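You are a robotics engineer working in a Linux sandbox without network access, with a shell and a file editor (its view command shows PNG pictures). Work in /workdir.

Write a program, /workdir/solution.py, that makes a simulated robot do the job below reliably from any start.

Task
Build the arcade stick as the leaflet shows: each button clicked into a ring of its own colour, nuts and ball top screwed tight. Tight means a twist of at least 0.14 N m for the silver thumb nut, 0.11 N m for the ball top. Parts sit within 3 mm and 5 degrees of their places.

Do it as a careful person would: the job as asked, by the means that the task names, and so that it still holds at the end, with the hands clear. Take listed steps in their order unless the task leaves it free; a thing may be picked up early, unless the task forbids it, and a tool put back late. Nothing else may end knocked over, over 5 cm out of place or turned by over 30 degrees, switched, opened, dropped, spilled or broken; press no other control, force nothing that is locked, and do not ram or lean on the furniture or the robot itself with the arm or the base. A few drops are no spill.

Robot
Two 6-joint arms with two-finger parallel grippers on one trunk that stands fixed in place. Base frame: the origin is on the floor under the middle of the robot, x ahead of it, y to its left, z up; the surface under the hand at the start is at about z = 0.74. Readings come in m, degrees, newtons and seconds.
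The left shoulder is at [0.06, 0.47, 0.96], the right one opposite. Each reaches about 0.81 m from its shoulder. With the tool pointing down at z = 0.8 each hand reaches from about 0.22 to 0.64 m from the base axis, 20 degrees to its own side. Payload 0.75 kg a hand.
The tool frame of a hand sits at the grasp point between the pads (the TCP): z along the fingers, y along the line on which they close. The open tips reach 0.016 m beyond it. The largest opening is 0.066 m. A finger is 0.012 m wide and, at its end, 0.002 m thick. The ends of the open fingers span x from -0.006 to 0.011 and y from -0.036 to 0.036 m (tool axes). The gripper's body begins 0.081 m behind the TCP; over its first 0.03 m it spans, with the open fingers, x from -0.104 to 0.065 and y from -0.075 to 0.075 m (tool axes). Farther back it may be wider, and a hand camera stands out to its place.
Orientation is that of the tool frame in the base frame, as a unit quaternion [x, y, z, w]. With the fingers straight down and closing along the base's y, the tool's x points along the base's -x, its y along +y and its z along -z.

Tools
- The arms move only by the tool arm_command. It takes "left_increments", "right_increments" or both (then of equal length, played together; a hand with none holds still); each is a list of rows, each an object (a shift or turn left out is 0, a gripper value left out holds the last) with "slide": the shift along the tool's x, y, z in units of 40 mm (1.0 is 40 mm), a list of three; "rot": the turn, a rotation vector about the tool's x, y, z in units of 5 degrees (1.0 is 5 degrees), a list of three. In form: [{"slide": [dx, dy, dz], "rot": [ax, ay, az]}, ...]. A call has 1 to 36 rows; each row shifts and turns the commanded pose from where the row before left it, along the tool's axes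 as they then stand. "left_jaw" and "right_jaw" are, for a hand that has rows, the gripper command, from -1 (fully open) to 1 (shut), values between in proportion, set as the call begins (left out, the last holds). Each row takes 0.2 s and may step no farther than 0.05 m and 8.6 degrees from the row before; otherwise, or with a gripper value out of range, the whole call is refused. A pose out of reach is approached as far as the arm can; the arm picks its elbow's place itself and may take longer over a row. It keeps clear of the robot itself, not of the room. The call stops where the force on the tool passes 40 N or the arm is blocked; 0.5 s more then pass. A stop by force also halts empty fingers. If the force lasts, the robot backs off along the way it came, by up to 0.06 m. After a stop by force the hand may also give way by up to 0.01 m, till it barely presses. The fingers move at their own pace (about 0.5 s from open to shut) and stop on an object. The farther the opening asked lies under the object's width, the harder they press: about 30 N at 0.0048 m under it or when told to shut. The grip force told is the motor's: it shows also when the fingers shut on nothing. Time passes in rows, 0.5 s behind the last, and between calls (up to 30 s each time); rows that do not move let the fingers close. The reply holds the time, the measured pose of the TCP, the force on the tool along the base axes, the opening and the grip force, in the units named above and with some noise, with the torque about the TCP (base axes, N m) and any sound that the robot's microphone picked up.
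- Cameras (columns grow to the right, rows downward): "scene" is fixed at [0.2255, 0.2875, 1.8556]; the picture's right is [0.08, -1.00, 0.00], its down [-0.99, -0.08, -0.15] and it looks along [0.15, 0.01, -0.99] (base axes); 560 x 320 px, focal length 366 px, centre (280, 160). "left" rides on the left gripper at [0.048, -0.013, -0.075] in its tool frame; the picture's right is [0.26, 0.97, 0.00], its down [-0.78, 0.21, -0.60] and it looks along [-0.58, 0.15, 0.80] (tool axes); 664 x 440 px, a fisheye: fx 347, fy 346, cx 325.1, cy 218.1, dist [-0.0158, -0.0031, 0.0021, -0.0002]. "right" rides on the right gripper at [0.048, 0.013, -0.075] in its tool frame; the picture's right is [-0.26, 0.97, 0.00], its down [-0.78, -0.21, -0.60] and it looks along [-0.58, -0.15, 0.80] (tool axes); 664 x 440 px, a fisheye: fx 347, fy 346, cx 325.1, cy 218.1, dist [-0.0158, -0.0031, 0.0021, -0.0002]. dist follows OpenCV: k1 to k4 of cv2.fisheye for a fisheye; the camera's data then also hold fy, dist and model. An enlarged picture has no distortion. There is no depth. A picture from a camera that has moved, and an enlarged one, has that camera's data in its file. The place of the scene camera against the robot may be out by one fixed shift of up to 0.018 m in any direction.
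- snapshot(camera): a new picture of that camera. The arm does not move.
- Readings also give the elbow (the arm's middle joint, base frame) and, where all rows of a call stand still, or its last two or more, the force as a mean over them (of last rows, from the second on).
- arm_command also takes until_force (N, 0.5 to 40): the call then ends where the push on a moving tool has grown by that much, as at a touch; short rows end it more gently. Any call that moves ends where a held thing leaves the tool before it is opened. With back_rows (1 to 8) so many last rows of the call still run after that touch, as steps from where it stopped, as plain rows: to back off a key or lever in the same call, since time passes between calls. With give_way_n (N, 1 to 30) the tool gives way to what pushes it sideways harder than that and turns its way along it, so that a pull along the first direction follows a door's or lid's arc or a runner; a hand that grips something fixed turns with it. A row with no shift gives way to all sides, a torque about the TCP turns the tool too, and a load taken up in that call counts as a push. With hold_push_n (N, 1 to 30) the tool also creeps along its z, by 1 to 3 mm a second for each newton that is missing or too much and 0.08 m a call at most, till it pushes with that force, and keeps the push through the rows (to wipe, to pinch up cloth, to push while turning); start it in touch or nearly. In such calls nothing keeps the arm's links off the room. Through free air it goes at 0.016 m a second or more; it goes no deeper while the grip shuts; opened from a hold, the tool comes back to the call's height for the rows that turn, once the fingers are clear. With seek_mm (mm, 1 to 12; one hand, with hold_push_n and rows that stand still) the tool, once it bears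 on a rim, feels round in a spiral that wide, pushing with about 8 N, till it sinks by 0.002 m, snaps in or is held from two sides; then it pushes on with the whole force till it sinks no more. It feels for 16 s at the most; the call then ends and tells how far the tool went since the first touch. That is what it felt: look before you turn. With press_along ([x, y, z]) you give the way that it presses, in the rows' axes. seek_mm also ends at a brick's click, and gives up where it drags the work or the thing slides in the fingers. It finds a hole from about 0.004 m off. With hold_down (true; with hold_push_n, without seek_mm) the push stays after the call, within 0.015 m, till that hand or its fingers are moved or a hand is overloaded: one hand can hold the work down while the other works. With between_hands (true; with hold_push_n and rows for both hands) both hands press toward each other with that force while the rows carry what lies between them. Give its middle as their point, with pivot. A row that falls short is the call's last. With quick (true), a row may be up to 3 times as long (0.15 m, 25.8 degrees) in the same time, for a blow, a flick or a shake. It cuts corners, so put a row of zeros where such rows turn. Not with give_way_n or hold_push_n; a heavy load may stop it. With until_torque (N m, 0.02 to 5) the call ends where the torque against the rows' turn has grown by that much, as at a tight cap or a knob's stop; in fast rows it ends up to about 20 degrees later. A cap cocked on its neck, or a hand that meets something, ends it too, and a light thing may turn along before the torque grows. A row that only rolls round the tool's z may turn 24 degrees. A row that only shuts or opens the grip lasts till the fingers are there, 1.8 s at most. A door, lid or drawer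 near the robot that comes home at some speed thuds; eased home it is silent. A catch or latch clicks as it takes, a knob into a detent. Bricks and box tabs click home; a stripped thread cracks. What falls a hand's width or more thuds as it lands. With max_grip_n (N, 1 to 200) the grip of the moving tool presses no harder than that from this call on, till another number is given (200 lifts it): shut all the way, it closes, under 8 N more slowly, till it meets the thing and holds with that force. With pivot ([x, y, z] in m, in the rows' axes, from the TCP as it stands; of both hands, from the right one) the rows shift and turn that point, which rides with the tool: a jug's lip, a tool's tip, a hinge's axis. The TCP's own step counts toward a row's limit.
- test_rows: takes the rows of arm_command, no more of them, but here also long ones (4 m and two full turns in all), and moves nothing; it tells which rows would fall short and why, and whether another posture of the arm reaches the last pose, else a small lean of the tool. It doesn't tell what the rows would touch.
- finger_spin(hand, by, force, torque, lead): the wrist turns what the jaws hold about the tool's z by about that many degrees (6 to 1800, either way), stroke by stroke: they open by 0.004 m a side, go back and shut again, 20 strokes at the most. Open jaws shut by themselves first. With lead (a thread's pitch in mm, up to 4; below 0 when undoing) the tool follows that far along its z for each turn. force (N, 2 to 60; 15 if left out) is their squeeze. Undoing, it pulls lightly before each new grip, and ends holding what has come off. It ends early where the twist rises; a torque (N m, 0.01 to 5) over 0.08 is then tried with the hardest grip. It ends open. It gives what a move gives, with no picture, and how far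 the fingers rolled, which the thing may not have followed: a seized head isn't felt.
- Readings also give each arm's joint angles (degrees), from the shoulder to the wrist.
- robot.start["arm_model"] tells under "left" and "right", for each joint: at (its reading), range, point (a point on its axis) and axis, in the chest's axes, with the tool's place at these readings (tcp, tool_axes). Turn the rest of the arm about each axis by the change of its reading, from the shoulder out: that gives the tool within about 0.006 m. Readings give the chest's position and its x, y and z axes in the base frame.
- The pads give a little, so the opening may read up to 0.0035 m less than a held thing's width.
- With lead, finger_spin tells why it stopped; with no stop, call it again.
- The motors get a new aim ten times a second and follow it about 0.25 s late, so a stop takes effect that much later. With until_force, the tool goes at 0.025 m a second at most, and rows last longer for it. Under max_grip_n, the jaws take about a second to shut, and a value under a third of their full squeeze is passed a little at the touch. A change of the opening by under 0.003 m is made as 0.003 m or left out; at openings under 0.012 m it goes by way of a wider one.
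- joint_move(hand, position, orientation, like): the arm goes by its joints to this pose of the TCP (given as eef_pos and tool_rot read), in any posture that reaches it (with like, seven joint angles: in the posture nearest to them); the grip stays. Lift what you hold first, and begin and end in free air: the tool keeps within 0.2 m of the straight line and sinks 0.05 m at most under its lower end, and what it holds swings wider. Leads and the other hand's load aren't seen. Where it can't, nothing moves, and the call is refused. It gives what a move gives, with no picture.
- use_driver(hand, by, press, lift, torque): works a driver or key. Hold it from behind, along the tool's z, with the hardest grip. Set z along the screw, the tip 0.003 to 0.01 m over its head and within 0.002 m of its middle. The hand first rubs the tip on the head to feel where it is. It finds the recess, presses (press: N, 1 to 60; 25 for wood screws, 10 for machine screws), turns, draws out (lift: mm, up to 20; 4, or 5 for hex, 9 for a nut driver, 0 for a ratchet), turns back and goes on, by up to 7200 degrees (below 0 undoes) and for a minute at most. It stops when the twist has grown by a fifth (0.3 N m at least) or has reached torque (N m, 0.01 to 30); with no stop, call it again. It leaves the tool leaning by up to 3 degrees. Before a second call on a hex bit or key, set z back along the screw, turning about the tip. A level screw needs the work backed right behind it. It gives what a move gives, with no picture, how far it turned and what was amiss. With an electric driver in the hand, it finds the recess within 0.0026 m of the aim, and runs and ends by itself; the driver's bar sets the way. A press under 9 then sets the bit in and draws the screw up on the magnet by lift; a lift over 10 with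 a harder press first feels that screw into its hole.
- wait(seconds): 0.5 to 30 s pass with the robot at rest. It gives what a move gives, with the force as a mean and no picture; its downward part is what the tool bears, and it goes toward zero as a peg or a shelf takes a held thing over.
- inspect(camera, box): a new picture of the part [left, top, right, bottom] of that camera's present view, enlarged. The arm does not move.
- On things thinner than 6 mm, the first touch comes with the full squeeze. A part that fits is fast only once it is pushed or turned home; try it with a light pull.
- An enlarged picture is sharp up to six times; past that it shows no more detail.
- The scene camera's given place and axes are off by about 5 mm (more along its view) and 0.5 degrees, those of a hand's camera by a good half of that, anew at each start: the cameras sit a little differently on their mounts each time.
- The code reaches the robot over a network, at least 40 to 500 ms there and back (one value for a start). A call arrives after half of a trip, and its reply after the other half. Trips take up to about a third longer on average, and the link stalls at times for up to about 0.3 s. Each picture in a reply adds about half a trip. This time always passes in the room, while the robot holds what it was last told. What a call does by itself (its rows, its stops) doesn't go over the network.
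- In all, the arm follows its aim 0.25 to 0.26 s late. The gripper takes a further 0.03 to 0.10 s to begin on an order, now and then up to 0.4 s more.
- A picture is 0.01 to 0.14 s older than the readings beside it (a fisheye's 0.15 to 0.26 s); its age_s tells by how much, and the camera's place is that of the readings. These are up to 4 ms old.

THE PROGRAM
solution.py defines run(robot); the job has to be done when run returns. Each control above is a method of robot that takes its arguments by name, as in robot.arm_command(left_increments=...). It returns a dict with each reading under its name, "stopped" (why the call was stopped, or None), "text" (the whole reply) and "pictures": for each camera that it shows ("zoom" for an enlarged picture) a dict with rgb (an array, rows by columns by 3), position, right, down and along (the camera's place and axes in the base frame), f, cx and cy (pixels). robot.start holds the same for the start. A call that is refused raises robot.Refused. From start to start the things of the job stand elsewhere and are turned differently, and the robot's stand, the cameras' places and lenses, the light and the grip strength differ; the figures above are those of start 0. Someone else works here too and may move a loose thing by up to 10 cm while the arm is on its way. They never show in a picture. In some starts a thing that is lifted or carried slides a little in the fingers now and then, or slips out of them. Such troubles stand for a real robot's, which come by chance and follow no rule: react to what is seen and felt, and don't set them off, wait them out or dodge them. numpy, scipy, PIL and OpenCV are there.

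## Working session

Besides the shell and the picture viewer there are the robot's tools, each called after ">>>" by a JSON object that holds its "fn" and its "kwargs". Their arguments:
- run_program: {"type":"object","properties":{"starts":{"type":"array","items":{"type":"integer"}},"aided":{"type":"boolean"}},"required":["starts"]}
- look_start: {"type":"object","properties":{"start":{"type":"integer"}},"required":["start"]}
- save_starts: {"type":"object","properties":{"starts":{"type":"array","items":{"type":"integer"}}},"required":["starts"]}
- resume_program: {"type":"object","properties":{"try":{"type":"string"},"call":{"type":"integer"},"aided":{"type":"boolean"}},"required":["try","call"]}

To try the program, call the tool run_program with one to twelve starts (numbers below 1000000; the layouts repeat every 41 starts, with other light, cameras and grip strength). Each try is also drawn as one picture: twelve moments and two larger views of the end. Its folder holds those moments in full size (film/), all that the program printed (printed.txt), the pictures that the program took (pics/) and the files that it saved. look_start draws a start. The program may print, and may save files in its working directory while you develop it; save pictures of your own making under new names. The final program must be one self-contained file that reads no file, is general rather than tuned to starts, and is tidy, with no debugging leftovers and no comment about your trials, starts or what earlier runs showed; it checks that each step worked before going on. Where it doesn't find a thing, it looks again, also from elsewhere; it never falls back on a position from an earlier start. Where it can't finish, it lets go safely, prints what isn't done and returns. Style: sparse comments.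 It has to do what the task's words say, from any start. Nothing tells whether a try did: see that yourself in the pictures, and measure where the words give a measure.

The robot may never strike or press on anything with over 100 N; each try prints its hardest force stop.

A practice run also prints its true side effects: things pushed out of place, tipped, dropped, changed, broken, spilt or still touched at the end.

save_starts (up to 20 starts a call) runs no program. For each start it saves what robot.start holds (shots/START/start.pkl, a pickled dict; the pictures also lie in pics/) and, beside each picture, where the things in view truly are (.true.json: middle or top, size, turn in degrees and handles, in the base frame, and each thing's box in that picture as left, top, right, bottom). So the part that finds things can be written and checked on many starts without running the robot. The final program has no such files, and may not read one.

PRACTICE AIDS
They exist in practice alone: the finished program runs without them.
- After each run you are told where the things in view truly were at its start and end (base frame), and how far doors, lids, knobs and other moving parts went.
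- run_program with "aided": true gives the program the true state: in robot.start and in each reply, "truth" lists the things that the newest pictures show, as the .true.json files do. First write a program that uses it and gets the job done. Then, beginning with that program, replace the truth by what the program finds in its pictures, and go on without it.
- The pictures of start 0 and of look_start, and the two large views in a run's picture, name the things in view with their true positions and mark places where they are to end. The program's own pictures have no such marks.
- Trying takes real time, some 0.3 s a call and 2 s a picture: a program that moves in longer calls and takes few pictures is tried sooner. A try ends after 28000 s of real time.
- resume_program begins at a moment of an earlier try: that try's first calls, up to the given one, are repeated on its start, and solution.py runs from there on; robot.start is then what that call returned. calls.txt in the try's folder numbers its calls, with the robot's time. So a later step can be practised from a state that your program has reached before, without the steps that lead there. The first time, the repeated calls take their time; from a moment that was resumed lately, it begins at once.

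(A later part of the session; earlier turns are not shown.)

```bash
cd /workdir; cat src/h_handle.py
```

```text
# ---------------------------------------------------------------- taking and setting down

class Handler(Finder):
    """Takes parts up, hands them on over the mat where one arm cannot do the whole way, and seats them."""

    def __init__(self, robot):
        super().__init__(robot)
        self.failed_grasps = []

    def easiest(self, arm, kind, pose, tool, width, leeways, rise=0.0, give=0.0):
        """Of the turns in which a part looks alike, the one that suits a tool's frame best: cost, pose and opening.
        The fingers may reach by `give` under the ground."""
        poses, floor = kind.alike(pose), min(self.ground, apply(pose, kind.corners)[:, 2].min()) - 0.001 - give
        tools = poses @ tool
        above = tools + frame(rise * UP) - np.eye(4)
        spare = np.min([arm.spare_reach(T) for T in (tools, above, backed(tools, 0.02))], 0)
        outward = unit((pose[:3, 3] - arm.chain.shoulder) * [1, 1, 0])
        lean, roll = np.arccos(np.clip([-tools[:, 2, 2], -tools[:, :3, 0] @ outward], -1, 1))
        costs = lean / (12 * DEG) + np.maximum(0.03 - spare, 0) / (0.005 if rise else 0.012) + (roll / (130 * DEG)) ** 4
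        for failed in map(inv, self.failed_grasps):
            apart = failed @ tools
            costs += 4 * (np.linalg.norm(apart[:, :3, 3], axis=1) < 0.012) * (apart[:, 1, 1] ** 2 * apart[:, 2, 2] ** 6 > 0.85)
        lowest = tools[:, 2, 3] + (tools[:, 2, :3] @ hand_points(width + 0.007).T).min(1)
        costs[(spare < 0.005) | (lean > 60 * DEG) | (lowest < floor)] = np.inf
        best = np.inf, None, None
        for k in np.argsort(costs):
            for penalty, play, terrain in leeways:
                if costs[k] + penalty >= best[0]:
                    break
                opening = min(width + 2 * play, arm.OPEN)
                body = hand_points(opening)
                if all(terrain.clearance(apply(T, body)) > 0 for T in (tools[k], backed(tools[k], 0.025))):
                    q = arm.geometry.joints(tools[k], spare=0.005)
                    if q is not None and q[0] < 69 * DEG and abs(q[3]) < 75 * DEG and abs(q[5]) < 165 * DEG:
                        cost = costs[k] + penalty + (4 if rise else 1) * max(arm.strain(q, kind.mass), 0)
                        best = min(best, (cost, poses[k], opening), key=lambda option: option[0])
                    break
        return best

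    def leeways(self, part):
        """Ever tighter ways for the fingers round a part: the cost, the fingers' play, and the things to keep off."""
        wide, narrow, bare = (self.terrain(margin, part, self.ground - 0.03) for margin in (0.006, 0.002, 0))
        return (0, 0.006, wide), (1, 0.006, narrow), (2, 0.0035, wide), (3, 0.0035, narrow), (10, 0.0025, bare)

    def costs(self, kind, choices, pose, leeways, rise=0.0, landing=False):
        """What each choice of an arm and a grasp would cost for a part in a pose."""
        costs, give = np.full(len(choices), np.inf), 0.006 * (landing and bool(kind.stands))
        for k, (arm, grasp) in enumerate(choices):
            if not rise or grasp in kind.grasps:
                tool = grasp.tip @ grasp.T if landing and tilt_of(pose) < 45 * DEG else grasp.T
                costs[k] = self.easiest(arm, kind, pose, tool, grasp.width, leeways, rise, give)[0] + grasp.drawback
        return costs

    def resting_places(self, part):
        """Free and even spots, for the part standing and, if it has fallen over, also lying."""
        kind, terrain, places = part.kind, self.terrain(0.014, part, self.ground - self.MAT), []
        spots = apply(self.site, grid(np.arange(-0.18, 0.2, 0.008), np.arange(-0.43, 0.43, 0.012), [0]))
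        spots[:, 2] = self.levels[Terrain.index(spots)]
        spots = spots[terrain.heights[Terrain.index(spots)] < spots[:, 2] + 0.003]
        standing = [rot_z(turn * DEG) for turn in range(0, 180, 180 if kind.round else 45)]
        lying = [rot_z(turn * DEG) @ rot_y(90 * DEG) for turn in range(0, 360, 45) if tilt_of(part.T) > 45 * DEG]
        for turns, (y, count) in itertools.product((standing, lying), ((0, 24), (0.4, 12), (-0.4, 12))):
            for R in turns:
                points = apply(kind.resting(np.zeros(3), R), kind.points[::3])
                margin, left = 0.007 * unit(points * [1, 1, 0] + 1e-9), spots
                for _ in range(-(-count // len(turns))):
                    left = left[np.argsort(np.linalg.norm(left[:, :2] - [0.3, y], axis=1))]
                    for k, spot in enumerate(left):
                        even = np.abs(self.levels[Terrain.index(spot + points + margin)] - spot[2]) < 0.002
                        if even.mean() > 0.95 and terrain.clearance(spot + points) > -0.003:
                            places.append(kind.resting(spot, R))
                            left = left[k:][np.linalg.norm(left[k:] - spot, axis=1) > 0.03]
                            break
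        return places

    def next_move(self, part, goal, rise, fussy, drag):
        """The arm, its grasp and the place for the first move on the easiest route to the goal; no place for a drag."""
        kind, leeways, relay = part.kind, self.leeways(part), 3.0
        for offered in (kind.grasps, kind.grasps + kind.makeshift):
            choices = list(itertools.product(self.arms, offered))
            start = self.costs(kind, choices, part.T, leeways)
            if start.min() < (3 if kind.round else 8) and tilt_of(part.T) < 25 * DEG:
                break
        end = fussy * self.costs(kind, choices, goal, leeways, rise)
        if kind is WEIGHT and np.isfinite(start).any() and (drag or not np.isfinite(start + end).any()):
            trace('route drag', (rotvec(choices[start.argmin()][1].T[:3, :3] @ DOWN) / DEG).round(), choices[start.argmin()][1].touch, part.T[:3, 3].round(3), start.min())
            return *choices[start.argmin()], None
        uneven = tilt_of(part.T) > 45 * DEG or bool(kind.stands)
        useful = np.isfinite(start) | np.isfinite(end) | uneven
        choices, start, end = list(itertools.compress(choices, useful)), start[useful], end[useful]
        places, arrive, rest = [goal], [end], np.zeros(1)
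        if len(choices) and kind is not WEIGHT and not (start + end).min() < start.min() + end.min() + relay:
            places += self.resting_places(part)
            arrive += [self.costs(kind, choices, place, leeways, landing=True) for place in places[1:]]
            leave = [end] + [self.costs(kind, choices, place, leeways) for place in places[1:]] if uneven else arrive
            moves = (np.array(leave)[:, None] + arrive).min(-1) + relay
            rest = np.r_[0, np.full(len(places) - 1, np.inf)]
            for _ in range(3):
                rest = np.minimum(rest, (moves + rest).min(1))
        total = start + np.array(arrive) + rest[:, None]
        if not np.isfinite(total).any():
            self.review(part)
            raise Trouble(f"the {kind.name} cannot be brought to its place")
        place, choice = np.unravel_index(total.argmin(), total.shape)
        trace('route', kind.name, choices[choice][0].hand, (rotvec(choices[choice][1].T[:3, :3] @ DOWN) / DEG).round(), part.T[:3, 3].round(3), places[place][:3, 3].round(3), 'relay %d' % len(places) * bool(place), total.min())
        return *choices[choice], places[place]

    def lookout(self, arm, tool, part):
        """A pose at or near `tool` from which the camera has a part in view; the weight with both its ends."""
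        if part.kind is not WEIGHT:
            return tool
        nearest, terrain = apply(inv(tool) @ part.T, WEIGHT.corners)[:, 0].max(), self.terrain(0.008)
        shifted = tool @ frame([max(nearest - 0.03, 0), 0, 0])
        shifted = arm.within_reach(lifted(shifted, max(tool[2, 3] - shifted[2, 3], 0)))
        return lifted(shifted, max(0.0, 0.008 - terrain.clearance(apply(shifted, hand_points(arm.OPEN)))))

    def take(self, arm, part, grasp):
        """Takes hold of a part; False if a closer look shows that the grasp does not suit."""
        kind = part.kind
        for attempt in range(4):
            _, pose, opening = self.easiest(arm, kind, part.T, grasp.T, grasp.width, self.leeways(part))
            if pose is None:
                return False
            tool = pose @ grasp.T
            top = part.middle[2] if kind is LEVER and attempt else apply(part.T, kind.corners)[:, 2].max()
            hover = arm.within_reach(backed(tool, (top + 0.034 - tool[2, 3]) / -tool[2, 2]))
            lookout = self.lookout(arm, hover, part)
            miss = gap(lookout, arm.T)
            if attempt and norm(miss[:3]) < 0.012 and norm(miss[3:]) < 20 * DEG:
                break
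            self.travel(arm, lookout, arm.OPEN)
            self.confirm(arm, part)
        if kind is WEIGHT:
            self.travel(arm, hover, headroom=0.004)
        arm.go(hover, opening=opening)
        pads = frame(grasp.pad)
        arm.settle(backed(tool, 0.008) @ pads, pads, 0.0015, 0.003)
        arm.settle(tool @ pads, pads, 0.001, 0.0015)
        if kind is WASHER and pose[2, 3] < self.ground + 0.005:
            arm.press(lifted(tool, -0.001), 3)
        trace('grasp', gap(arm.T, tool), 'opening', opening, 'lift', arm.lift)
        self.failed_grasps.append(tool)
        if arm.T[2, 3] > tool[2, 3] + 0.0035 and kind.round:
            raise Trouble(f"something is in the fingers' way at the {kind.name}")
        arm.set_fingers(0.0)
        trace('width', arm.width)
        if not -0.005 < arm.width - grasp.width < 0.002 + 0.003 * grasp.slanted:
            self.let_go(arm, opening)
            raise Trouble(f"the fingers missed the {kind.name}")
        self.failed_grasps.pop()
        arm.held, arm.grasp, arm.grip = part, grasp, inv(arm.T) @ pose
        touch = apply(arm.grip, grasp.touch)
        squared = swing(arm.grip[:3, :3] @ grasp.T[:3, 1], np.eye(3)[1])
        arm.grip = frame(touch * [1, 0, 1], squared) @ frame(-touch) @ arm.grip
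        self.vacate(part)
        return True

    def drag(self, arm):
        """Slides a heavy part over the mat toward the shoulder, round whatever is in the way, and lets it go."""
        body, path = arm.body(), [arm.T]
        roomy, tight = (self.terrain(margin, ground=self.ground - 0.03) for margin in (0.014, 0.005))

        def clashes(T, terrain):
            points = apply(T, body)
            return np.sum(points[:, 2] < terrain.heights[Terrain.index(points)])

        def cost(T):
            return max(norm((T[:3, 3] - arm.chain.shoulder)[:2]), 0.5) + 0.004 * np.sqrt(clashes(T, roomy))

        for _ in range(4):
            options = [path]
            for way in ring(48):
                ahead = path
                for _ in range(25):
                    T = nudged(ahead[-1], np.r_[0.01 * way, 0, 0, 0])
                    if clashes(T, tight) > clashes(ahead[-1], tight) or arm.spare_reach(T) < 0.003:
                        break
                    ahead = ahead + [T]
                    options.append(ahead)
            path = min(options, key=lambda option: cost(option[-1]) + 0.001 * len(option))
        trace('drag', len(path), path[0][:3, 3].round(3), path[-1][:3, 3].round(3), cost(path[0]), cost(path[-1]))
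        arm.follow([arm.joints(T) for T in path[1:]] or [arm.q], 2, push=2)
        trace('dragged', gap(arm.T, path[-1]), arm.width)
        self.let_go(arm, arm.grasp.width + 0.01)

    def hoist(self, arm):
        """Lifts the held part clear. Where the shoulder stalls under it, the elbow lifts and the wrist curls it in."""
        if arm.held.kind.stands:
            return arm.pull_up(0.02)
        if arm.strain(arm.q, arm.load) < 0.3:
            return arm.go(arm.within_reach(lifted(arm.T, 0.022)), stride=0.006)
        body, before, trail = arm.body(), arm.q, [arm.q]
        arm.glide(before + (BEND - ELBOW) * min(before[2] - 20 * DEG, 16 * DEG) - SHOULDER * DEG, 6, push=0)
        for _ in range(16):
            q, points = arm.q, apply(arm.T, body)
            strain = arm.strain(q, arm.load)
            if strain < 0 or arm.empty:
                return
            trail.append(q)
            stalled, before = q[1] > before[1] - 0.6 * DEG, q
            terrain = self.terrain(0.008, ground=min(points[:, 2].min() - 0.008, self.ground + 0.07))
            room = min(terrain.clearance(points), 0.008) - 0.001
            steps = [((ELBOW - BEND) * flex + BEND * curl) * DEG for flex in range(-4, 15, 2)
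                     for curl in ((0, 4, 8, 12) if stalled else (0, 4))]
            steps = [step for step in steps if (q + step)[4] < 123 * DEG and (q + step)[2] > 17 * DEG
                     and terrain.clearance(apply(arm.geometry.tool(q + step, arm.load), body)) > room]
            step = min(steps, key=lambda step: arm.strain(q + step, arm.load), default=0)
            arm.glide(np.where(SHOULDER, q - (2.5 if strain < 1.1 else 0.5) * DEG, arm.aim + step), 4, push=0)
            trace('hoist', (arm.q / DEG)[[1, 2, 4]].round(1), arm.strain(arm.q, arm.load), arm.T[2, 3])
        if strain > 0.9:
            for q in trail[::-1]:
                arm.glide(q, 6, push=0)
            self.let_go(arm, arm.grasp.width + 0.01)
            raise Trouble("the shoulder cannot lift the load from there")

    def check_grip(self, arm, view):
        """Measures how the part sits between the fingers."""
        part, R = arm.held, block_diag(arm.T[:3, :3], arm.T[:3, :3])
        if arm.empty:
            raise Trouble(f"the {part.kind.name} slipped out")
        del self.cover(arm, view, part).blockers[1:]
        doubt = R @ spread(0.002, 0.0005, 0.002, 1.5 * DEG, 4 * DEG, 1.5 * DEG) @ R.T
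        fit = best_fit(view, part.kind.shape, [arm.T @ arm.grip], doubt, 0.003, 0.55)
        trace('grip', part.kind.name, '', fit, arm.T @ arm.grip, view, part.kind.shape)
        unmoved = part.kind is WEIGHT and apart_in(view, WEIGHT.shape, fit.T, arm.T @ arm.grip) < 0.0011
        if fit.score > min(part.kind.passing, 0.4) and not arm.grasp.slanted and not unmoved:
            arm.grip = inv(arm.T) @ fit.T

    def let_go(self, arm, opening):
        """Opens the fingers a little, draws back till there is room, and opens them wide."""
        if arm.held:
            arm.held.T = arm.T @ arm.grip
        arm.held = None
        arm.relax()
        arm.set_fingers(opening)
        terrain, clear = self.terrain(0.004), arm.within_reach(backed(arm.T, 0.025))
        while terrain.clearance(apply(clear, hand_points(arm.OPEN))) < 0.008 and clear[2, 3] < arm.T[2, 3] + 0.1:
            clear = arm.within_reach(lifted(clear, 0.01))
        arm.go(arm.within_reach(backed(arm.T, 0.025)), clear, stride=0.012)
        arm.set_fingers(arm.OPEN)

    def carry(self, arm, place, rise, tip=np.eye(4)):
        """Carries the held part to `rise` over a place; the place, turned to suit, and the opening for letting go."""
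        part, leeways = arm.held, self.leeways(arm.held)
        for tool, allowance in itertools.product((inv(arm.grip), arm.grasp.T), (0, 0.002, 0.008)):
            raised = lifted(place, allowance)
            _, pose, opening = self.easiest(arm, part.kind, raised, tip @ tool, arm.grasp.width, leeways, rise, allowance)
            if pose is not None:
                self.travel(arm, arm.within_reach(lifted(pose @ tip, rise) @ inv(arm.grip)))
                return lifted(pose, -allowance), opening
        raise Trouble(f"the {part.kind.name} sits badly in the hand")

    def set_down(self, arm, place):
        part, tip = arm.held, arm.grasp.tip if tilt_of(place) < 45 * DEG else np.eye(4)
        pose, opening = self.carry(arm, place, 0.018, tip)
        self.check_grip(arm, arm.picture())
        touching = lifted(pose @ tip, np.ptp([apply(T, part.kind.corners)[:, 2].min() for T in (pose, pose @ tip)]))
        arm.settle(lifted(touching, 0.004 + 0.008 * arm.grasp.slanted), arm.grip, 0.003, 0.003)
        arm.press(touching @ inv(arm.grip), 2)
        self.let_go(arm, opening)
        part.T = frame([*part.T[:2, 3], pose[2, 3]], pose[:3, :3])

    def put_away(self, arm):
        """Sets the held part down on a free spot, or else where it came from."""
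        part, leeways = arm.held, self.leeways(arm.held)
        options = [(self.costs(part.kind, [(arm, arm.grasp)], place, leeways, landing=True)[0]
                    + 50 * max(self.away(place[:3, 3]) - 0.55, 0), place) for place in self.resting_places(part)]
        self.set_down(arm, min(options + [(20, part.T)], key=lambda option: option[0])[1])

    def fetch(self, part, goal, rise, fussy=1.0):
        """Takes a part into the hand that can bring it to its goal."""
        before = np.inf
        for _ in range(9):
            away = self.away(part.middle)
            drag = 0.545 < away < before - 0.015 and not self.on_case(part.middle)
            arm, grasp, place = self.next_move(part, goal, rise, fussy, drag)
            if not self.take(arm, part, grasp):
                continue
            if place is None:
                self.drag(arm)
                before = away
                continue
            self.hoist(arm)
            self.check_grip(arm, arm.picture())
            if place is goal:
                return arm
            self.set_down(arm, place)
        raise Trouble(f"the {part.kind.name} did not get near its place")

    def offer(self, arm, seat, entry, pose):
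        """Lowers the part to just over its guide, steered by what the camera sees of both; where it has to go."""
        case, doubt = self.case.T, None
        turn = inv(case @ seat)[:3, :3] @ pose[:3, :3]
        for height in (0.014, 0.006, None):
            view = arm.picture()
            self.check_grip(arm, view)
            if doubt is None or arm.held.kind is not WEIGHT:
                case, doubt = self.track_case(arm, view, case, doubt)
            pose = case @ seat @ frame(R=turn)
            if height and (arm.T @ arm.grip)[2, 3] > pose[2, 3] + entry + height + 0.003:
                arm.go(lifted(pose, entry + height) @ inv(arm.grip), stride=0.012)
        if not arm.settle(lifted(pose, entry + 0.006), arm.grip, 0.004, 0.0035, arm.held.kind.reach):
            raise Trouble(f"the {arm.held.kind.name} could not be lined up")
        return pose

    def sink(self, arm, pose, level, free):
        """Lowers the part, down to a level by the shoulder alone, till it bears on something; its height then."""
        aim = None
        for _ in range(16):
            height = (arm.T @ arm.grip)[2, 3] - pose[2, 3]
            trace('   sink', gap(arm.T @ arm.grip, pose), arm.lift - free)
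            if arm.empty:
                raise Trouble(f"the {arm.held.kind.name} slipped out")
            if arm.pressed is not None and arm.lift - free > 7 or arm.stopped or height < -0.004:
                break
            if aim is None and height > level - 0.0025:
                arm.dip(height - level + 0.0035)
            else:
                aim = (height if aim is None else aim) - np.clip(height + 0.002, 0.003, 0.006)
                arm.follow(arm.way([lifted(pose, aim) @ inv(arm.grip)], 0.004, q=arm.pressed), 0, 0)
        return height

    def insert(self, arm, pose, entry, catch, home):
        """Taps round the likeliest spots till the part goes into its guide and sinks to less than `home` over `pose`."""
        spots = grid(*[np.arange(-4.5, 4.6, 0.3) * MM] * 2)
        apart, radius = np.linalg.norm(spots[:, None] - spots, axis=-1), np.linalg.norm(spots, axis=1)
        prior = np.exp(-0.5 * (radius / 0.0008) ** 2) + 0.03 * (radius < 0.003)
        belief, level, centre, free = prior, entry, np.zeros(2), arm.lift
        for _ in range(12):
            aim = centre + spots[np.argmax(1 / (1 + (apart / catch) ** 4) @ belief)]
            target = nudged(pose, np.r_[aim, 0, 0, 0, 0])
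            landing = aim + arm.line_up(lifted(target, level), arm.grip, 0.45 * catch, arm.held.kind.reach)
            trace('tap', aim * 1e3, landing * 1e3)
            height = self.sink(arm, target, level, free)
            if height < home:
                return target
            if height < level - 0.004:
                belief, centre, catch = prior, aim, 0.0008
            else:
                belief = belief * (1 - 0.9 / (1 + (np.linalg.norm(centre + spots - landing, axis=1) / catch) ** 4))
            level = height + 0.0005
            for _ in range(4):
                height = (arm.T @ arm.grip)[2, 3] - pose[2, 3]
                if height < level + 0.0015:
                    arm.rise(level + 0.004 - height)
        raise Trouble(f"the {arm.held.kind.name} did not go in")
```

```bash
cd /workdir; cat src/i_build.py src/z_main.py
```

```text
# ---------------------------------------------------------------- the job

class Place:
    """Where a part belongs in the case's axes (mm). It is brought to `short` above that; from there, `entry` is the
    height at which it meets its guide, `rise` the one to come in at, `catch` how far the guide may be missed, and
    `home` the height under which it has gone in. A part with a `torque` is screwed on, at first for `free` degrees
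    in long strokes."""

    def __init__(self, kind, at, z, entry, rise, catch, home, short=0.0, yaw=0, torque=0.0, free=0):
        self.kind, self.torque, self.free, self.short = kind, torque, free * DEG, short * MM
        self.seat = frame(np.array([*at, z]) * MM, rot_z(yaw * DEG))
        self.stop = lifted(self.seat, self.short)
        self.entry, self.rise, self.catch, self.home = np.array([entry, rise, catch, home]) * MM
        self.colour, self.part, self.done, self.turned, self.twists, self.presses = None, None, False, 0.0, [], 0

    def __str__(self):
        x, y = self.seat[:2, 3] / MM
        return f"the {self.kind.name} at ({x:.0f}, {y:.0f}) mm in the case"


def leaflet():
    """The places in the order of the leaflet's steps."""
    return [Place(BOARD, BOARD_SEAT, 7.7, 7.3, 55, 1.1, 3.5, yaw=90),
            Place(WEIGHT, WEIGHT_SEAT, FLOOR, 6, 58, 1.6, 2.8, yaw=90),
            Place(LEVER, SHAFT, FLOOR, 12, 58, 1.8, 5),
            Place(PANEL, (0, 0), RIM, 16, 58, 1.1, 5),
            *[Place(NUT, at, PANEL_TOP, 6, 20, 1.6, 3, short=6, torque=0.14, free=1400) for at in STUDS],
            *[Place(BUTTON, at, PANEL_TOP - 20.1, 12.1, 26, 2.5, 5, short=8) for at in RINGS],
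            Place(WASHER, SHAFT, PANEL_TOP, 37, 50, 1.8, 16, short=6),
            Place(SLEEVE, SHAFT, PANEL_TOP + 3, 40, 54, 1.8, 4),
            Place(BALL, SHAFT, PANEL_TOP + 33.7, 3, 20, 1.6, 0.9, short=6, torque=0.11, free=1400)]


class Builder(Handler):
    """Builds the parts in, one place after the other."""

    TIPS = frame([0.0036, 0, 0.016])

    def __init__(self, robot):
        super().__init__(robot)
        self.places, self.snags = leaflet(), []
        self.mishaps = Trouble, robot.Refused, ValueError, IndexError, cv2.error

    def build(self):
        self.find_case()
        for arm in self.arms:
            self.calibrate(arm)
        self.find_easel()
        self.focus = apply(self.site, [0, 0.3, 0])
        self.survey(lambda: not self.missing(), self.focus, 0.3)
        for place in self.places:
            self.fill(place)

    def fill(self, place):
        self.failed_grasps = []
        for _ in range(8):
            try:
                if place.kind is BUTTON and not place.colour:
                    self.read_rings()
                if not place.part:
                    self.put_in(place)
                if place.kind is BUTTON:
                    self.click(place)
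                elif place.torque:
                    self.screw(place)
                place.done = True
                return
            except self.mishaps as trouble:
                print(f"{trouble}; trying again")
                self.recover()
        raise Trouble(f"too many tries for {place}")

    def recover(self):
        """Gets the hands free and clear, and finds out where the case stands now."""
        for arm in self.arms:
            with contextlib.suppress(*self.mishaps):
                self.free_hand(arm)
        arm = self.arm_for(self.case.T[:3, 3])
        for distance, span in ((0.26, 0.015), (0.33, 0.06)):
            with contextlib.suppress(*self.mishaps):
                if self.look_at(arm, self.case.T[:3, 3], distance):
                    self.track_case(arm, arm.picture(self.case.T[:3, 3], 0.34), span=span)
                    return

    def free_hand(self, arm):
        if arm.parked:
            return
        self.focus = arm.T[:3, 3]
        if arm.held and arm.empty:
            self.parts.remove(arm.held)
            arm.held = None
        if not arm.held:
            return self.let_go(arm, min(arm.width + 0.008, arm.OPEN))
        arm.relax()
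        with contextlib.suppress(*self.mishaps):
            if self.on_case(arm.T[:3, 3]):
                low = apply(arm.T, arm.body())[:, 2].min()
                arm.go(arm.within_reach(lifted(arm.T, max(self.ground + 0.105 - low, 0.002))), stride=0.008)
            else:
                self.hoist(arm)
            self.put_away(arm)
        if arm.held:
            self.lower_here(arm)

    def lower_here(self, arm):
        """Lowers the held part straight down till it bears on something, and lets it go."""
        free = arm.lift
        for _ in range(40):
            arm.follow(arm.way([arm.within_reach(lifted(arm.geometry.tool(arm.aim, arm.load), -0.008))]), push=0)
            if arm.lift - free > 6 or arm.stopped:
                break
        self.let_go(arm, min(arm.width + 0.008, arm.OPEN))

    def arm_for(self, point):
        return min(self.arms, key=lambda arm: lean_of(arm.stance(point)) + 2 * DEG * arm.parked)

    def read_rings(self):
        """Takes the colour of each ring from pictures of the panel."""
        middle = apply(self.case.T, np.array([0, -41, PANEL_TOP]) * MM)
        arm, places = self.arm_for(middle), [place for place in self.places if place.kind is BUTTON]
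        for distance in (0.22, 0.28, 0.18):
            if all(place.colour for place in places) or not self.look_at(arm, middle, distance):
                continue
            view = arm.picture(middle, 0.24)
            case, _ = self.track_case(arm, view)
            for place in places:
                points = apply(case, ring(36) * 0.0172 + [*place.seat[:2, 3], PANEL_TOP * MM])
                points = points[view.sees(points)]
                colour = len(points) > 12 and colour_name(arm.tints(view.sample(view.project(points))))
                place.colour = place.colour or (colour if colour in BUTTON.colours else None)
        trace('rings', [place.colour for place in places])
        if not all(place.colour for place in places):
            raise Trouble("the rings' colours could not be told")

    def choose(self, place):
        """The handiest loose part for a place; it is looked for if none is known."""
        def known():
            return self.loose(place.kind, place.colour)

        for distance in (0.27, 0.21):
            if not known() and self.on_case(self.focus):
                self.search_case(place.kind, self.focus)
            self.survey(known, self.focus, distance)
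            self.focus = self.focus if known() else self.case.T[:3, 3]
        if not known():
            raise Trouble(f"no {place.kind.name} was found")
        goal = apply(self.case.T, place.seat[:3, 3])

        def effort(part):
            snags = sum(norm(part.middle - snag) < 0.02 for snag in self.snags)
            return norm(part.middle - goal) + 0.1 * tilt_of(part.T) + snags

        return min(known(), key=effort)

    def put_in(self, place):
        part = self.choose(place)
        self.snags.append(part.middle)
        arm = self.fetch(part, self.case.T @ place.stop, place.rise, 3 if place.torque else 1)
        pose, opening = self.carry(arm, self.case.T @ place.stop, place.rise)
        pose = self.offer(arm, place.stop, place.entry, pose)
        for each in self.arms:
            each.heard = ""
        pose = self.insert(arm, pose, place.entry, place.catch, place.home)
        if part.kind is NUT and (arm.T @ arm.grip)[2, 3] < pose[2, 3] - 0.0035:
            self.free_hand(arm)
            part.T = part.T @ OVERTURNED
            raise Trouble("a nut is upside down")
        seat = place.seat @ frame(R=rot_z(yaw_of(inv(self.case.T @ place.seat) @ pose)))
        if place.torque:
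            place.turned, place.twists = 0.0, []
            self.stroke(arm, place, min(arm.roll + 2 * self.sweep(arm.T), 160 * DEG))
        self.let_go(arm, opening)
        self.examine(arm, part, seat, place.short if place.torque else 0.0)
        place.part = part

    def examine(self, arm, part, seat, proud):
        """Checks in a picture that a part lies on its seat, or stands as much proud of it as it may."""
        part.T = self.case.T @ lifted(seat, proud)
        if part.kind is WEIGHT:
            self.travel(arm, self.lookout(arm, arm.T, part))
        case, _ = self.track_case(arm, arm.picture())
        expected = part.T = case @ lifted(seat, proud)
        fit = self.measure(arm, part, 0.5 * DEG if part.kind.round else 3 * DEG, 0.008 if part.kind is WEIGHT else 0.004)
        miss = gap(fit.T, expected)
        if fit.score < part.kind.passing - 0.08:
            self.parts.remove(part)
            raise Trouble(f"the {part.kind.name} does not show in its place")
        high = miss[2] > (0.0045 if part.kind.round else 0.003)
        askew = norm(miss[3:]) * part.kind.reach > 0.003
        ends = apply(inv(expected) @ fit.T, [[-0.055, 0, 0], [0.055, 0, 0]])
        on_rib = part.kind is WEIGHT and np.max(np.abs(ends[:, 0]) + 0.3 * ends[:, 2]) > 0.0577
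        if norm(miss[:2]) > 0.003 or high or askew or on_rib:
            part.T = fit.T
            raise Trouble(f"the {part.kind.name} is not on its seat")
        part.T, part.seat = self.case.T @ seat, seat

    @property
    def snapped(self):
        return any("snap" in arm.heard for arm in self.arms)

    def click(self, place):
        """Presses a button with the finger tips, harder and harder, till it snaps in."""
        top = apply(place.part.T, BUTTON.height * UP)
        arm = self.arm_for(top)
        R = arm.stance(top)
        goal = frame(top, R if arm.parked else swing(arm.T[:3, 2], R[:, 2]) @ arm.T[:3, :3])
        self.travel(arm, lifted(goal, 0.016) @ inv(self.TIPS), 0.012)
        arm.settle(lifted(goal, 0.005), self.TIPS, 0.0012, 0.003)
        free = arm.lift
        for push in range(16, 71, 5):
            arm.press(goal @ inv(self.TIPS), push)
            trace('  press', push, arm.lift, gap(arm.T @ self.TIPS, goal))
            firm = arm.stopped or arm.lift - free > 33
            if self.snapped or firm:
                break
        if firm and abs((arm.T @ self.TIPS)[2, 3] - top[2]) < 0.006:
            place.presses += 1
        arm.relax()
        arm.go(arm.within_reach(lifted(arm.T, 0.025)), stride=0.012)
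        if not self.snapped and place.presses < 3:
            raise Trouble("a button did not click in")

    @staticmethod
    def sweep(tool):
        """How far the hand may roll either way on a screw: less so when it leans."""
        return (160 if lean_of(tool) < 9.5 * DEG else 45) * DEG

    def screw(self, place):
        """Turns a part down its thread, stroke by stroke, till it is tight."""
        grasp = place.kind.grasps[0]
        arm = self.arm_for(apply(self.case.T @ place.stop, grasp.touch))
        pads, opening, tight = frame(grasp.pad[2] * UP), grasp.width + 0.012, False
        for stroke in range(70):
            R = arm.stance(apply(self.case.T @ place.stop, grasp.touch))
            sweep = self.sweep(R)
            proud = place.short * np.clip(1 - place.turned / (2100 * DEG), 0, 1)
            height = grasp.touch[2] + proud + (0.0015 + 0.006 * np.sin(lean_of(R))) * (place.kind is NUT)
            if stroke:
                arm.relax()
                arm.set_fingers(opening)
                arm.turn(-sweep - arm.roll, rest=2)
            else:
                above = frame(apply(self.case.T @ place.seat, (height + 0.03) * UP), R @ rot_z(-sweep))
                self.travel(arm, above @ inv(pads), opening)
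            case, _ = self.track_case(arm, arm.picture())
            arm.settle(frame(apply(case @ place.seat, height * UP), R @ rot_z(-sweep)), pads, 0.001, 0.0018)
            arm.set_fingers(0.0)
            if abs(arm.width - grasp.width + 0.001) > 0.004:
                raise Trouble(f"the fingers missed the {place.kind.name}")
            # A leaning hand may bind on the part, so it has to meet the twist twice in a row.
            tight, before = self.stroke(arm, place, sweep), tight
            if tight and (before or sweep > 90 * DEG):
                break
        else:
            raise Trouble(f"the {place.kind.name} does not get tight")
        self.let_go(arm, opening)
        self.examine(arm, place.part, place.part.seat, 0.0)

    def stroke(self, arm, place, end):
        """Rolls the hand on to `end`, in small steps where the part may get tight; True once it is."""
        pads, felt = frame(place.kind.grasps[0].pad[2] * UP), [0.0]
        start, width = (arm.T @ pads)[:2, 3], arm.width
        while arm.roll < end - 2 * DEG:
            step = 4 * DEG if felt[-1] > 0.07 else max(place.free - place.turned, 16 * DEG)
            step, roll = min(step, end - arm.roll), arm.roll
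            arm.turn(step, push=2, **({"until_torque": 0.15} if step > 20 * DEG else {}))
            place.turned += arm.roll - roll
            place.twists.append(arm.twist)
            felt.append(arm.twist - np.clip(np.median(place.twists), 0.02, 0.1))
            drift = norm((arm.T @ pads)[:2, 3] - start)
            trace('  turn %.0f twist %.3f lag %.2f drift %.1f z %.1f width %.1f lift %.1f' % (place.turned / DEG, arm.twist, arm.chain.side * (arm.aim[5] - arm.q[5]) / DEG, drift * 1e3, ((arm.T @ pads)[2, 3] - (self.case.T @ place.seat)[2, 3]) * 1e3, arm.width * 1e3, arm.lift))
            if np.mean(felt[-2:]) > place.torque + 0.04 or len(felt) > 5 and np.mean(felt[-5:]) > place.torque + 0.015:
                return True
            if arm.stopped:
                place.free = min(place.free, place.turned + 300 * DEG) * (felt[-1] < 0.07)
            if arm.stopped or arm.width < width - 0.0025 or drift > 0.004:
                break
        return False

    def withdraw(self):
        """Leaves the hands empty and away from the work."""
        for arm in self.arms if self.case else ():
            with contextlib.suppress(*self.mishaps):
                if arm.held:
                    self.free_hand(arm)
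            with contextlib.suppress(*self.mishaps):
                if not arm.parked:
                    self.travel(arm, None, None if arm.held else arm.OPEN)


def run(robot):
    builder = Builder(robot)
    try:
        builder.build()
    except builder.mishaps as trouble:
        print(f"Giving up: {trouble}.")
    finally:
        builder.withdraw()
    undone = [str(place) for place in builder.places if not place.done]
    print("Not done: " + "; ".join(undone) + "." if undone else "The arcade stick is built.")
```

```bash
cd /workdir; cat src/c_models.py
```

```text
# ---------------------------------------------------------------- the hand and the parts (mm)

FINGER_TIP = [(8.6, 0, 16), (-1.35, 0, 16), (8.6, 2, 16), (-1.35, 2, 16)]
FINGER_WAIST = [(15.8, 3.6, -20), (-14.2, 3.6, -20), (15.8, 17.8, -20), (-14.2, 17.8, -20)]
FINGER_BASE = [(x, y, z) for x, z in ((16, -20), (-15, -20), (28, -33), (32, -45), (30, -81), (-30, -81))
               for y in (4 - z / 20, 28)]


def fingers(width, grow=0.0):
    """The two fingers at an opening, in the tool's axes."""
    shape = Shape(pitch=1.0, skin=0.15 - grow)
    for side in (-1, 1):
        def at(points):
            return (np.array(points, float) + (0, width / MM / 2, 0)) * (1, side, 1)
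        shape.solids += [Hull(at(FINGER_TIP + FINGER_WAIST)), Hull(at(FINGER_BASE))]
        near, far, outer, far_base, outer_base = at(FINGER_TIP[:3] + [(-21.3, 5.56, -40), FINGER_WAIST[2]])
        shape.line(near, far, (0, -side, 0), -1).line(far, far_base, (0, -side, 0), -1)
        shape.line(outer, outer_base, (1, 0, 1), -1)
    return shape


@functools.lru_cache(maxsize=64)
def hand_points(width):
    """Points all over the fingers and the near side of the hand, in the tool's axes."""
    parts = [grid(range(-36, 37, 12), range(-75, 76, 15), [-81]), grid(range(-104, 66, 12), range(-33, 34, 11), [-81]),
             grid((40, 50, 60), range(-30, 31, 10), [-64]), grid([-115, 60], range(-30, 31, 15), [-120]),
             grid(range(-50, 51, 20), range(-40, 41, 20), [-160, -215])]
    for z in (16, 12, 8, 3, -3, -10, -17, -25, -33, -42, -52, -65):
        back, front, inner, outer = (np.interp(-z, (-16, 20, 45, 81), values) for values in (
            (-1.4, -14.2, -23, -30), (8.6, 15.8, 32, 32), (0, 3.6, 6, 8), (2, 17.8, 28, 42)))
        across = np.linspace(inner, outer, 3) + width / MM / 2
        parts.append(grid(np.linspace(back, front, 5), np.r_[across, -across], [z]))
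    return np.vstack(parts) * MM


RIM, FLOOR, PANEL_TOP = 50, 4, 54
STUDS = [(-66, 116), (66, 116), (-66, -116), (66, -116)]
SHAFT, WEIGHT_SEAT, BOARD_SEAT = (0, 78), (-33, -40), (34, -40)
RINGS = [(15, 16), (-27, 16), (25, -22), (-17, -22), (25, -60), (-17, -60), (19, -98), (-23, -98)]


def rib(shape, a, b, inward, top, thickness, bevel):
    """A white rib on the case's floor, from the line a-b of its inner face."""
    a, b, inward = (np.array([*v, 0.0]) for v in (a, b, inward))
    profile = [inward * u + UP * z for u, z in
               ((0, top - bevel), (-thickness, top), (-bevel, top), (0, FLOOR), (-thickness, FLOOR))]
    shape.solids.append(Hull([end + corner for end in (a, b) for corner in profile]))
    shape.line(a + profile[0], b + profile[0], inward, 1).line(a + profile[1], b + profile[1], -inward, 1)


def case_shape():
    shape = Shape(pitch=2.5).rect((-80, 80), (-130, 130), RIM).rect((-77, 77), (-127, 127), RIM)
    (px, py), (wx, wy), (bx, by) = SHAFT, WEIGHT_SEAT, BOARD_SEAT
    for s in (-1, 1):
        shape.block((s * 80, s * 77), (-130, 130), (0, RIM)).block((-80, 80), (s * 130, s * 127), (0, RIM))
        rib(shape, (px + s * 26.4, py - 26.4), (px + s * 26.4, py + 26.4), (-s, 0), 16, 4.2, 2.1)
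        rib(shape, (px - 26.4, py + s * 26.4), (px + 26.4, py + s * 26.4), (0, -s), 16, 4.2, 2.1)
        rib(shape, (wx - 17.6, wy + s * 55.6), (wx + 17.6, wy + s * 55.6), (0, -s), 9.8, 3.2, 1.6)
        rib(shape, (bx + s * 12, by - 20), (bx + s * 12, by + 20), (-s, 0), 7.7, 3, 0)
        shape.circle(5, 7.7, (bx, by + s * 33), 1)
        for t in (-1, 1):
            rib(shape, (wx + s * 17.6, wy + t * 20), (wx + s * 17.6, wy + t * 55.6), (-s, 0), 9.8, 3.2, 1.6)
            shape.line((s * 80, t * 130, 2), (s * 80, t * 130, RIM))
    for at in STUDS:
        shape.cylinder(3, (RIM, 65), at, rims=())
        shape.solids.append(Hull([(*(r[:2] * 7 + at), z) for r in ring(8) for z in (FLOOR, RIM)]))
    return shape


def panel_shape(bottom=0):
    top, outline = bottom + 4, ((-80, 80), (-130, 130))
    shape = Shape(pitch=2.5).rect(*outline, top, 1).rect(*outline, bottom)
    for at in RINGS:
        shape.circle(18.5, top, at, -1).circle(15.8, top, at, 1)
    for at in STUDS:
        shape.circle(3.3, top, at, -1)
    return shape.circle(10, top, SHAFT, -1).block(*outline, (bottom, top))


def board_shape():
    shape = Shape(1).box((-40, 40), (-19, 19), (0, 1.6)).box((-22, 22), (-7, 7), (1.6, 14.6))
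    return shape.rect((-19, 19), (-3, 3), 14.6, -1).circle(2.7, 1.6, (-33, 0)).circle(2.7, 1.6, (33, 0))


def weight_shape():
    """Its sides mirror the mat, so only the top counts, and the ends of that count twice."""
    shape = Shape(1.5).rect((-54.6, 54.6), (-16.6, 16.6), 16).block((-55, 55), (-17, 17), (0, 16))
    return shape.line((-54.6, -16.6, 16), (-54.6, 16.6, 16)).line((54.6, -16.6, 16), (54.6, 16.6, 16))


def easel_shape():
    """The leaflet on its sloping stand, from the middle of its foot."""
    shape = Shape(8).line((0, -215, 0), (0, 215, 0), (-1, 0, 0), 1)
    shape.solids.append(Hull([(x, y, z) for x, z in ((0, 0), (200, 330), (400, 0)) for y in (-215, 215)]))
    shape.pitch = 4
    for side in (-1, 1):
        shape.line((0, side * 215, 0), (60, side * 215, 100), (0, side, 0), 1)
    return shape


def lever_shape():
    shape = Shape(1).box((-26, 26), (-26, 26), (0, 32)).cylinder(11, (32, 42))
    return shape.cylinder(4.5, (42, 85), rims=(1,)).cylinder(3, (85, 93), rims=())


def nut_shape():
    shape = Shape(0.6).cylinder(7, (0.5, 4.3), rims=()).cylinder(6.5, (0, 0.5), rims=(0,)).cylinder(10.8, (4.3, 14))
    return shape.circle(3.85, 0, polarity=-1).circle(3.85, 14, polarity=-1).knurl(10.8, (4.8, 13.5), 24)


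def button_shape():
    shape = Shape(0.8).circle(12.5, 0).cylinder(14.6, (2.5, 20.1), rims=(0,), rounded=True)
    shape.cylinder(16.5, (20.1, 23.4), rounded=True).cylinder(12.1, (23.4, 29), rims=(1,), rounded=True)
    shape.solids.append(Hull(np.vstack([ring(24) * 12.5, ring(24) * 14.6 + 2.5 * UP, ring(12) * 8 + 29.5 * UP])))
    return shape


class Grasp:
    """The tool's frame T in a part's axes, from where the pads touch, how far the tips go past that and the width
    between them (mm), the way the fingers close, and the tool's pitch about that line and slant to it (degrees).
    A part that rights itself when let go may be set down askew by `tip`, which keeps the hand off the ground."""

    def __init__(self, touch, depth, width, pitch, slant=0, heading=0.0, off_axis=2.5, drawback=0, askew=0):
        self.width, self.pad = width * MM, np.array([off_axis, 0, 16 - depth]) * MM
        self.touch = np.array(touch) * MM + UP * self.width * abs(np.sin(slant * DEG)) / 4
        R = rot_z(heading * DEG) @ rot([slant * DEG, 0, 0]) @ rot_y(pitch * DEG) @ DOWN
        self.T, self.slanted = frame(self.touch - R @ self.pad, R), slant != 0
        askew = np.clip(abs(pitch) - 25, 0, askew)
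        self.tip = frame(self.touch, rot_y(-np.sign(pitch) * askew * DEG)) @ frame(-self.touch)
        self.drawback = drawback + self.slanted + askew / 30


def grasps(touch, depth, width, pitches=(-57, *range(-50, 51, 10), 57), slants=(0,), **options):
    return [Grasp(touch, depth, width, pitch, slant, **options) for pitch in pitches for slant in slants]


class Kind:
    """A sort of part: its grasps, makeshift ones that only serve to move it, its colours (None for grey), in how many
    turns it looks alike, the tilts in degrees at which it may have come to rest, the heights of stands that it may lie
    on, and the share of its edges that a fit has to find."""

    def __init__(self, name, shape, proper, makeshift=(), colours=(None,), turns=24, tilts=(), stands=(), passing=0.36,
                 mass=0.0):
        self.name, self.shape, self.grasps, self.makeshift = name, shape, proper, list(makeshift)
        self.colours, self.tilts, self.stands, self.passing = colours, tilts, stands, passing
        self.mass, self.round = mass, turns > 4
        self.turns = np.array([frame(R=rot_z(2 * np.pi * k / turns)) for k in range(turns)])
        self.corners = np.vstack([solid.corners for solid in shape.solids])
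        edges = shape.samples[::2 if self.round else 3, :3]
        self.points = np.vstack([self.corners, edges] + ([] if self.round else [edges * [1, 1, 0]]))
        self.radius, self.height = np.hypot(*self.corners.T[:2]).max(), self.corners[:, 2].max()
        self.girth = self.corners[:, :2].max(0).min()
        self.reach = 0.0 if self.round else 0.7 * self.radius

    def alike(self, T):
        """The poses in which it looks as in T; a round part has a level y axis in the first."""
        if self.round and tilt_of(T) > 3 * DEG:
            T = frame(T[:3, 3], rot_z(np.arctan2(T[1, 2], T[0, 2])) @ rot_y(tilt_of(T)))
        return T @ self.turns

    def resting(self, spot, R):
        """Its pose when it is turned by R and lies on a spot."""
        middle = R @ UP * min(self.height / 2, 0.016)
        return frame(spot - [*middle[:2], (self.corners @ R[2]).min()], R)


CASE, LID = case_shape(), panel_shape(RIM)
CASE_BLOCK = Shape().block((-82, 82), (-132, 132), (0, PANEL_TOP))
EASEL = easel_shape()
EASEL_STEPS = [grid((0.6 * z - 0.002, 0.4), (-0.222, 0.222), [z + 0.013]) for z in np.arange(0, 0.33, 0.01)]
ASLANT, ALL_ROUND, STEEP = (-30, -15, 0, 15, 30), range(-135, 136, 15), range(-30, 31, 5)
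PANEL = Kind("panel", panel_shape(), grasps((-1, -3, 2), 8, 22, heading=-40.1), turns=1, mass=0.2)
BOARD = Kind("board", board_shape(), grasps((0, 0, 10), 4.5, 14),
             grasps((0, 0, 10), 4.5, 14, ASLANT, (-32, -24, -16, -8, 8, 16, 24, 32)), ["green"], 2, [13])
WEIGHT = Kind("weight", weight_shape(), grasps((0, 0, 10), 4, 34),
              grasps((0, 0, 10), 4, 34, ASLANT, (-18, -12, -6, 6, 12, 18))
              + [grasp for x in (0, 44)
                 for grasp in grasps((x, 0, 12), 2.5, 34, range(-45, 46, 5), range(-18, 19, 2), drawback=3)],
              turns=2, tilts=[8], passing=0.42, mass=0.47)
LEVER = Kind("lever unit", lever_shape(), grasps((0, 0, 23), 6, 52),
             grasps((0, 0, 25), 5, 52, ASLANT, (-8, 8)) + grasps((0, 0, 18), 8, 52, ALL_ROUND, askew=22),
             turns=4, tilts=[10, 90], mass=0.1)
NUT = Kind("nut", nut_shape(), grasps((0, 0, 9), 5, 21.2, STEEP, off_axis=0), grasps((0, 0, 9), 4, 21.2, ALL_ROUND, askew=22),
           tilts=[20, 50, 70, 90, 130, 180], passing=0.26)
BUTTON = Kind("button", button_shape(), grasps((0, 0, 21.7), 6, 33), grasps((0, 0, 21.7), 6, 33, ALL_ROUND, askew=22),
              ["red", "yellow", "green", "blue"], tilts=[18, 50, 84, 115, 180])
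WASHER = Kind("washer", Shape(0.8).cylinder(20, (0, 3)).circle(5.4, 3),
              grasps((0, 0, 1.5), 4.5, 40) + grasps((0, 0, 1.5), 1.5, 40, (-5, 0, 5), drawback=3),
              grasps((0, 0, 1.5), 1.4, 40, (-40, -30, -20, -12), off_axis=7.1, drawback=5), turns=48, tilts=[15], stands=[0.012])
SLEEVE = Kind("sleeve", Shape(0.5).cylinder(7.53, (0, 29)).circle(5.7, 29), grasps((0, 0, 19), 6, 14.8),
              grasps((0, 0, 14.5), 3.5, 14.8, ALL_ROUND, askew=12), ["orange"], tilts=[70, 90])
BALL = Kind("ball top", Shape(0.8).ball(17.1, 17), grasps((0, 0, 17), 8, 34.2, off_axis=1.5), colours=["red"],
            passing=0.5)
OVERTURNED = frame([0, 0, 0.0183], rot_y(np.pi))
COUNTS = {PANEL: 1, BOARD: 1, WEIGHT: 1, LEVER: 1, NUT: 4, BUTTON: 8, WASHER: 1, SLEEVE: 1, BALL: 1}
```

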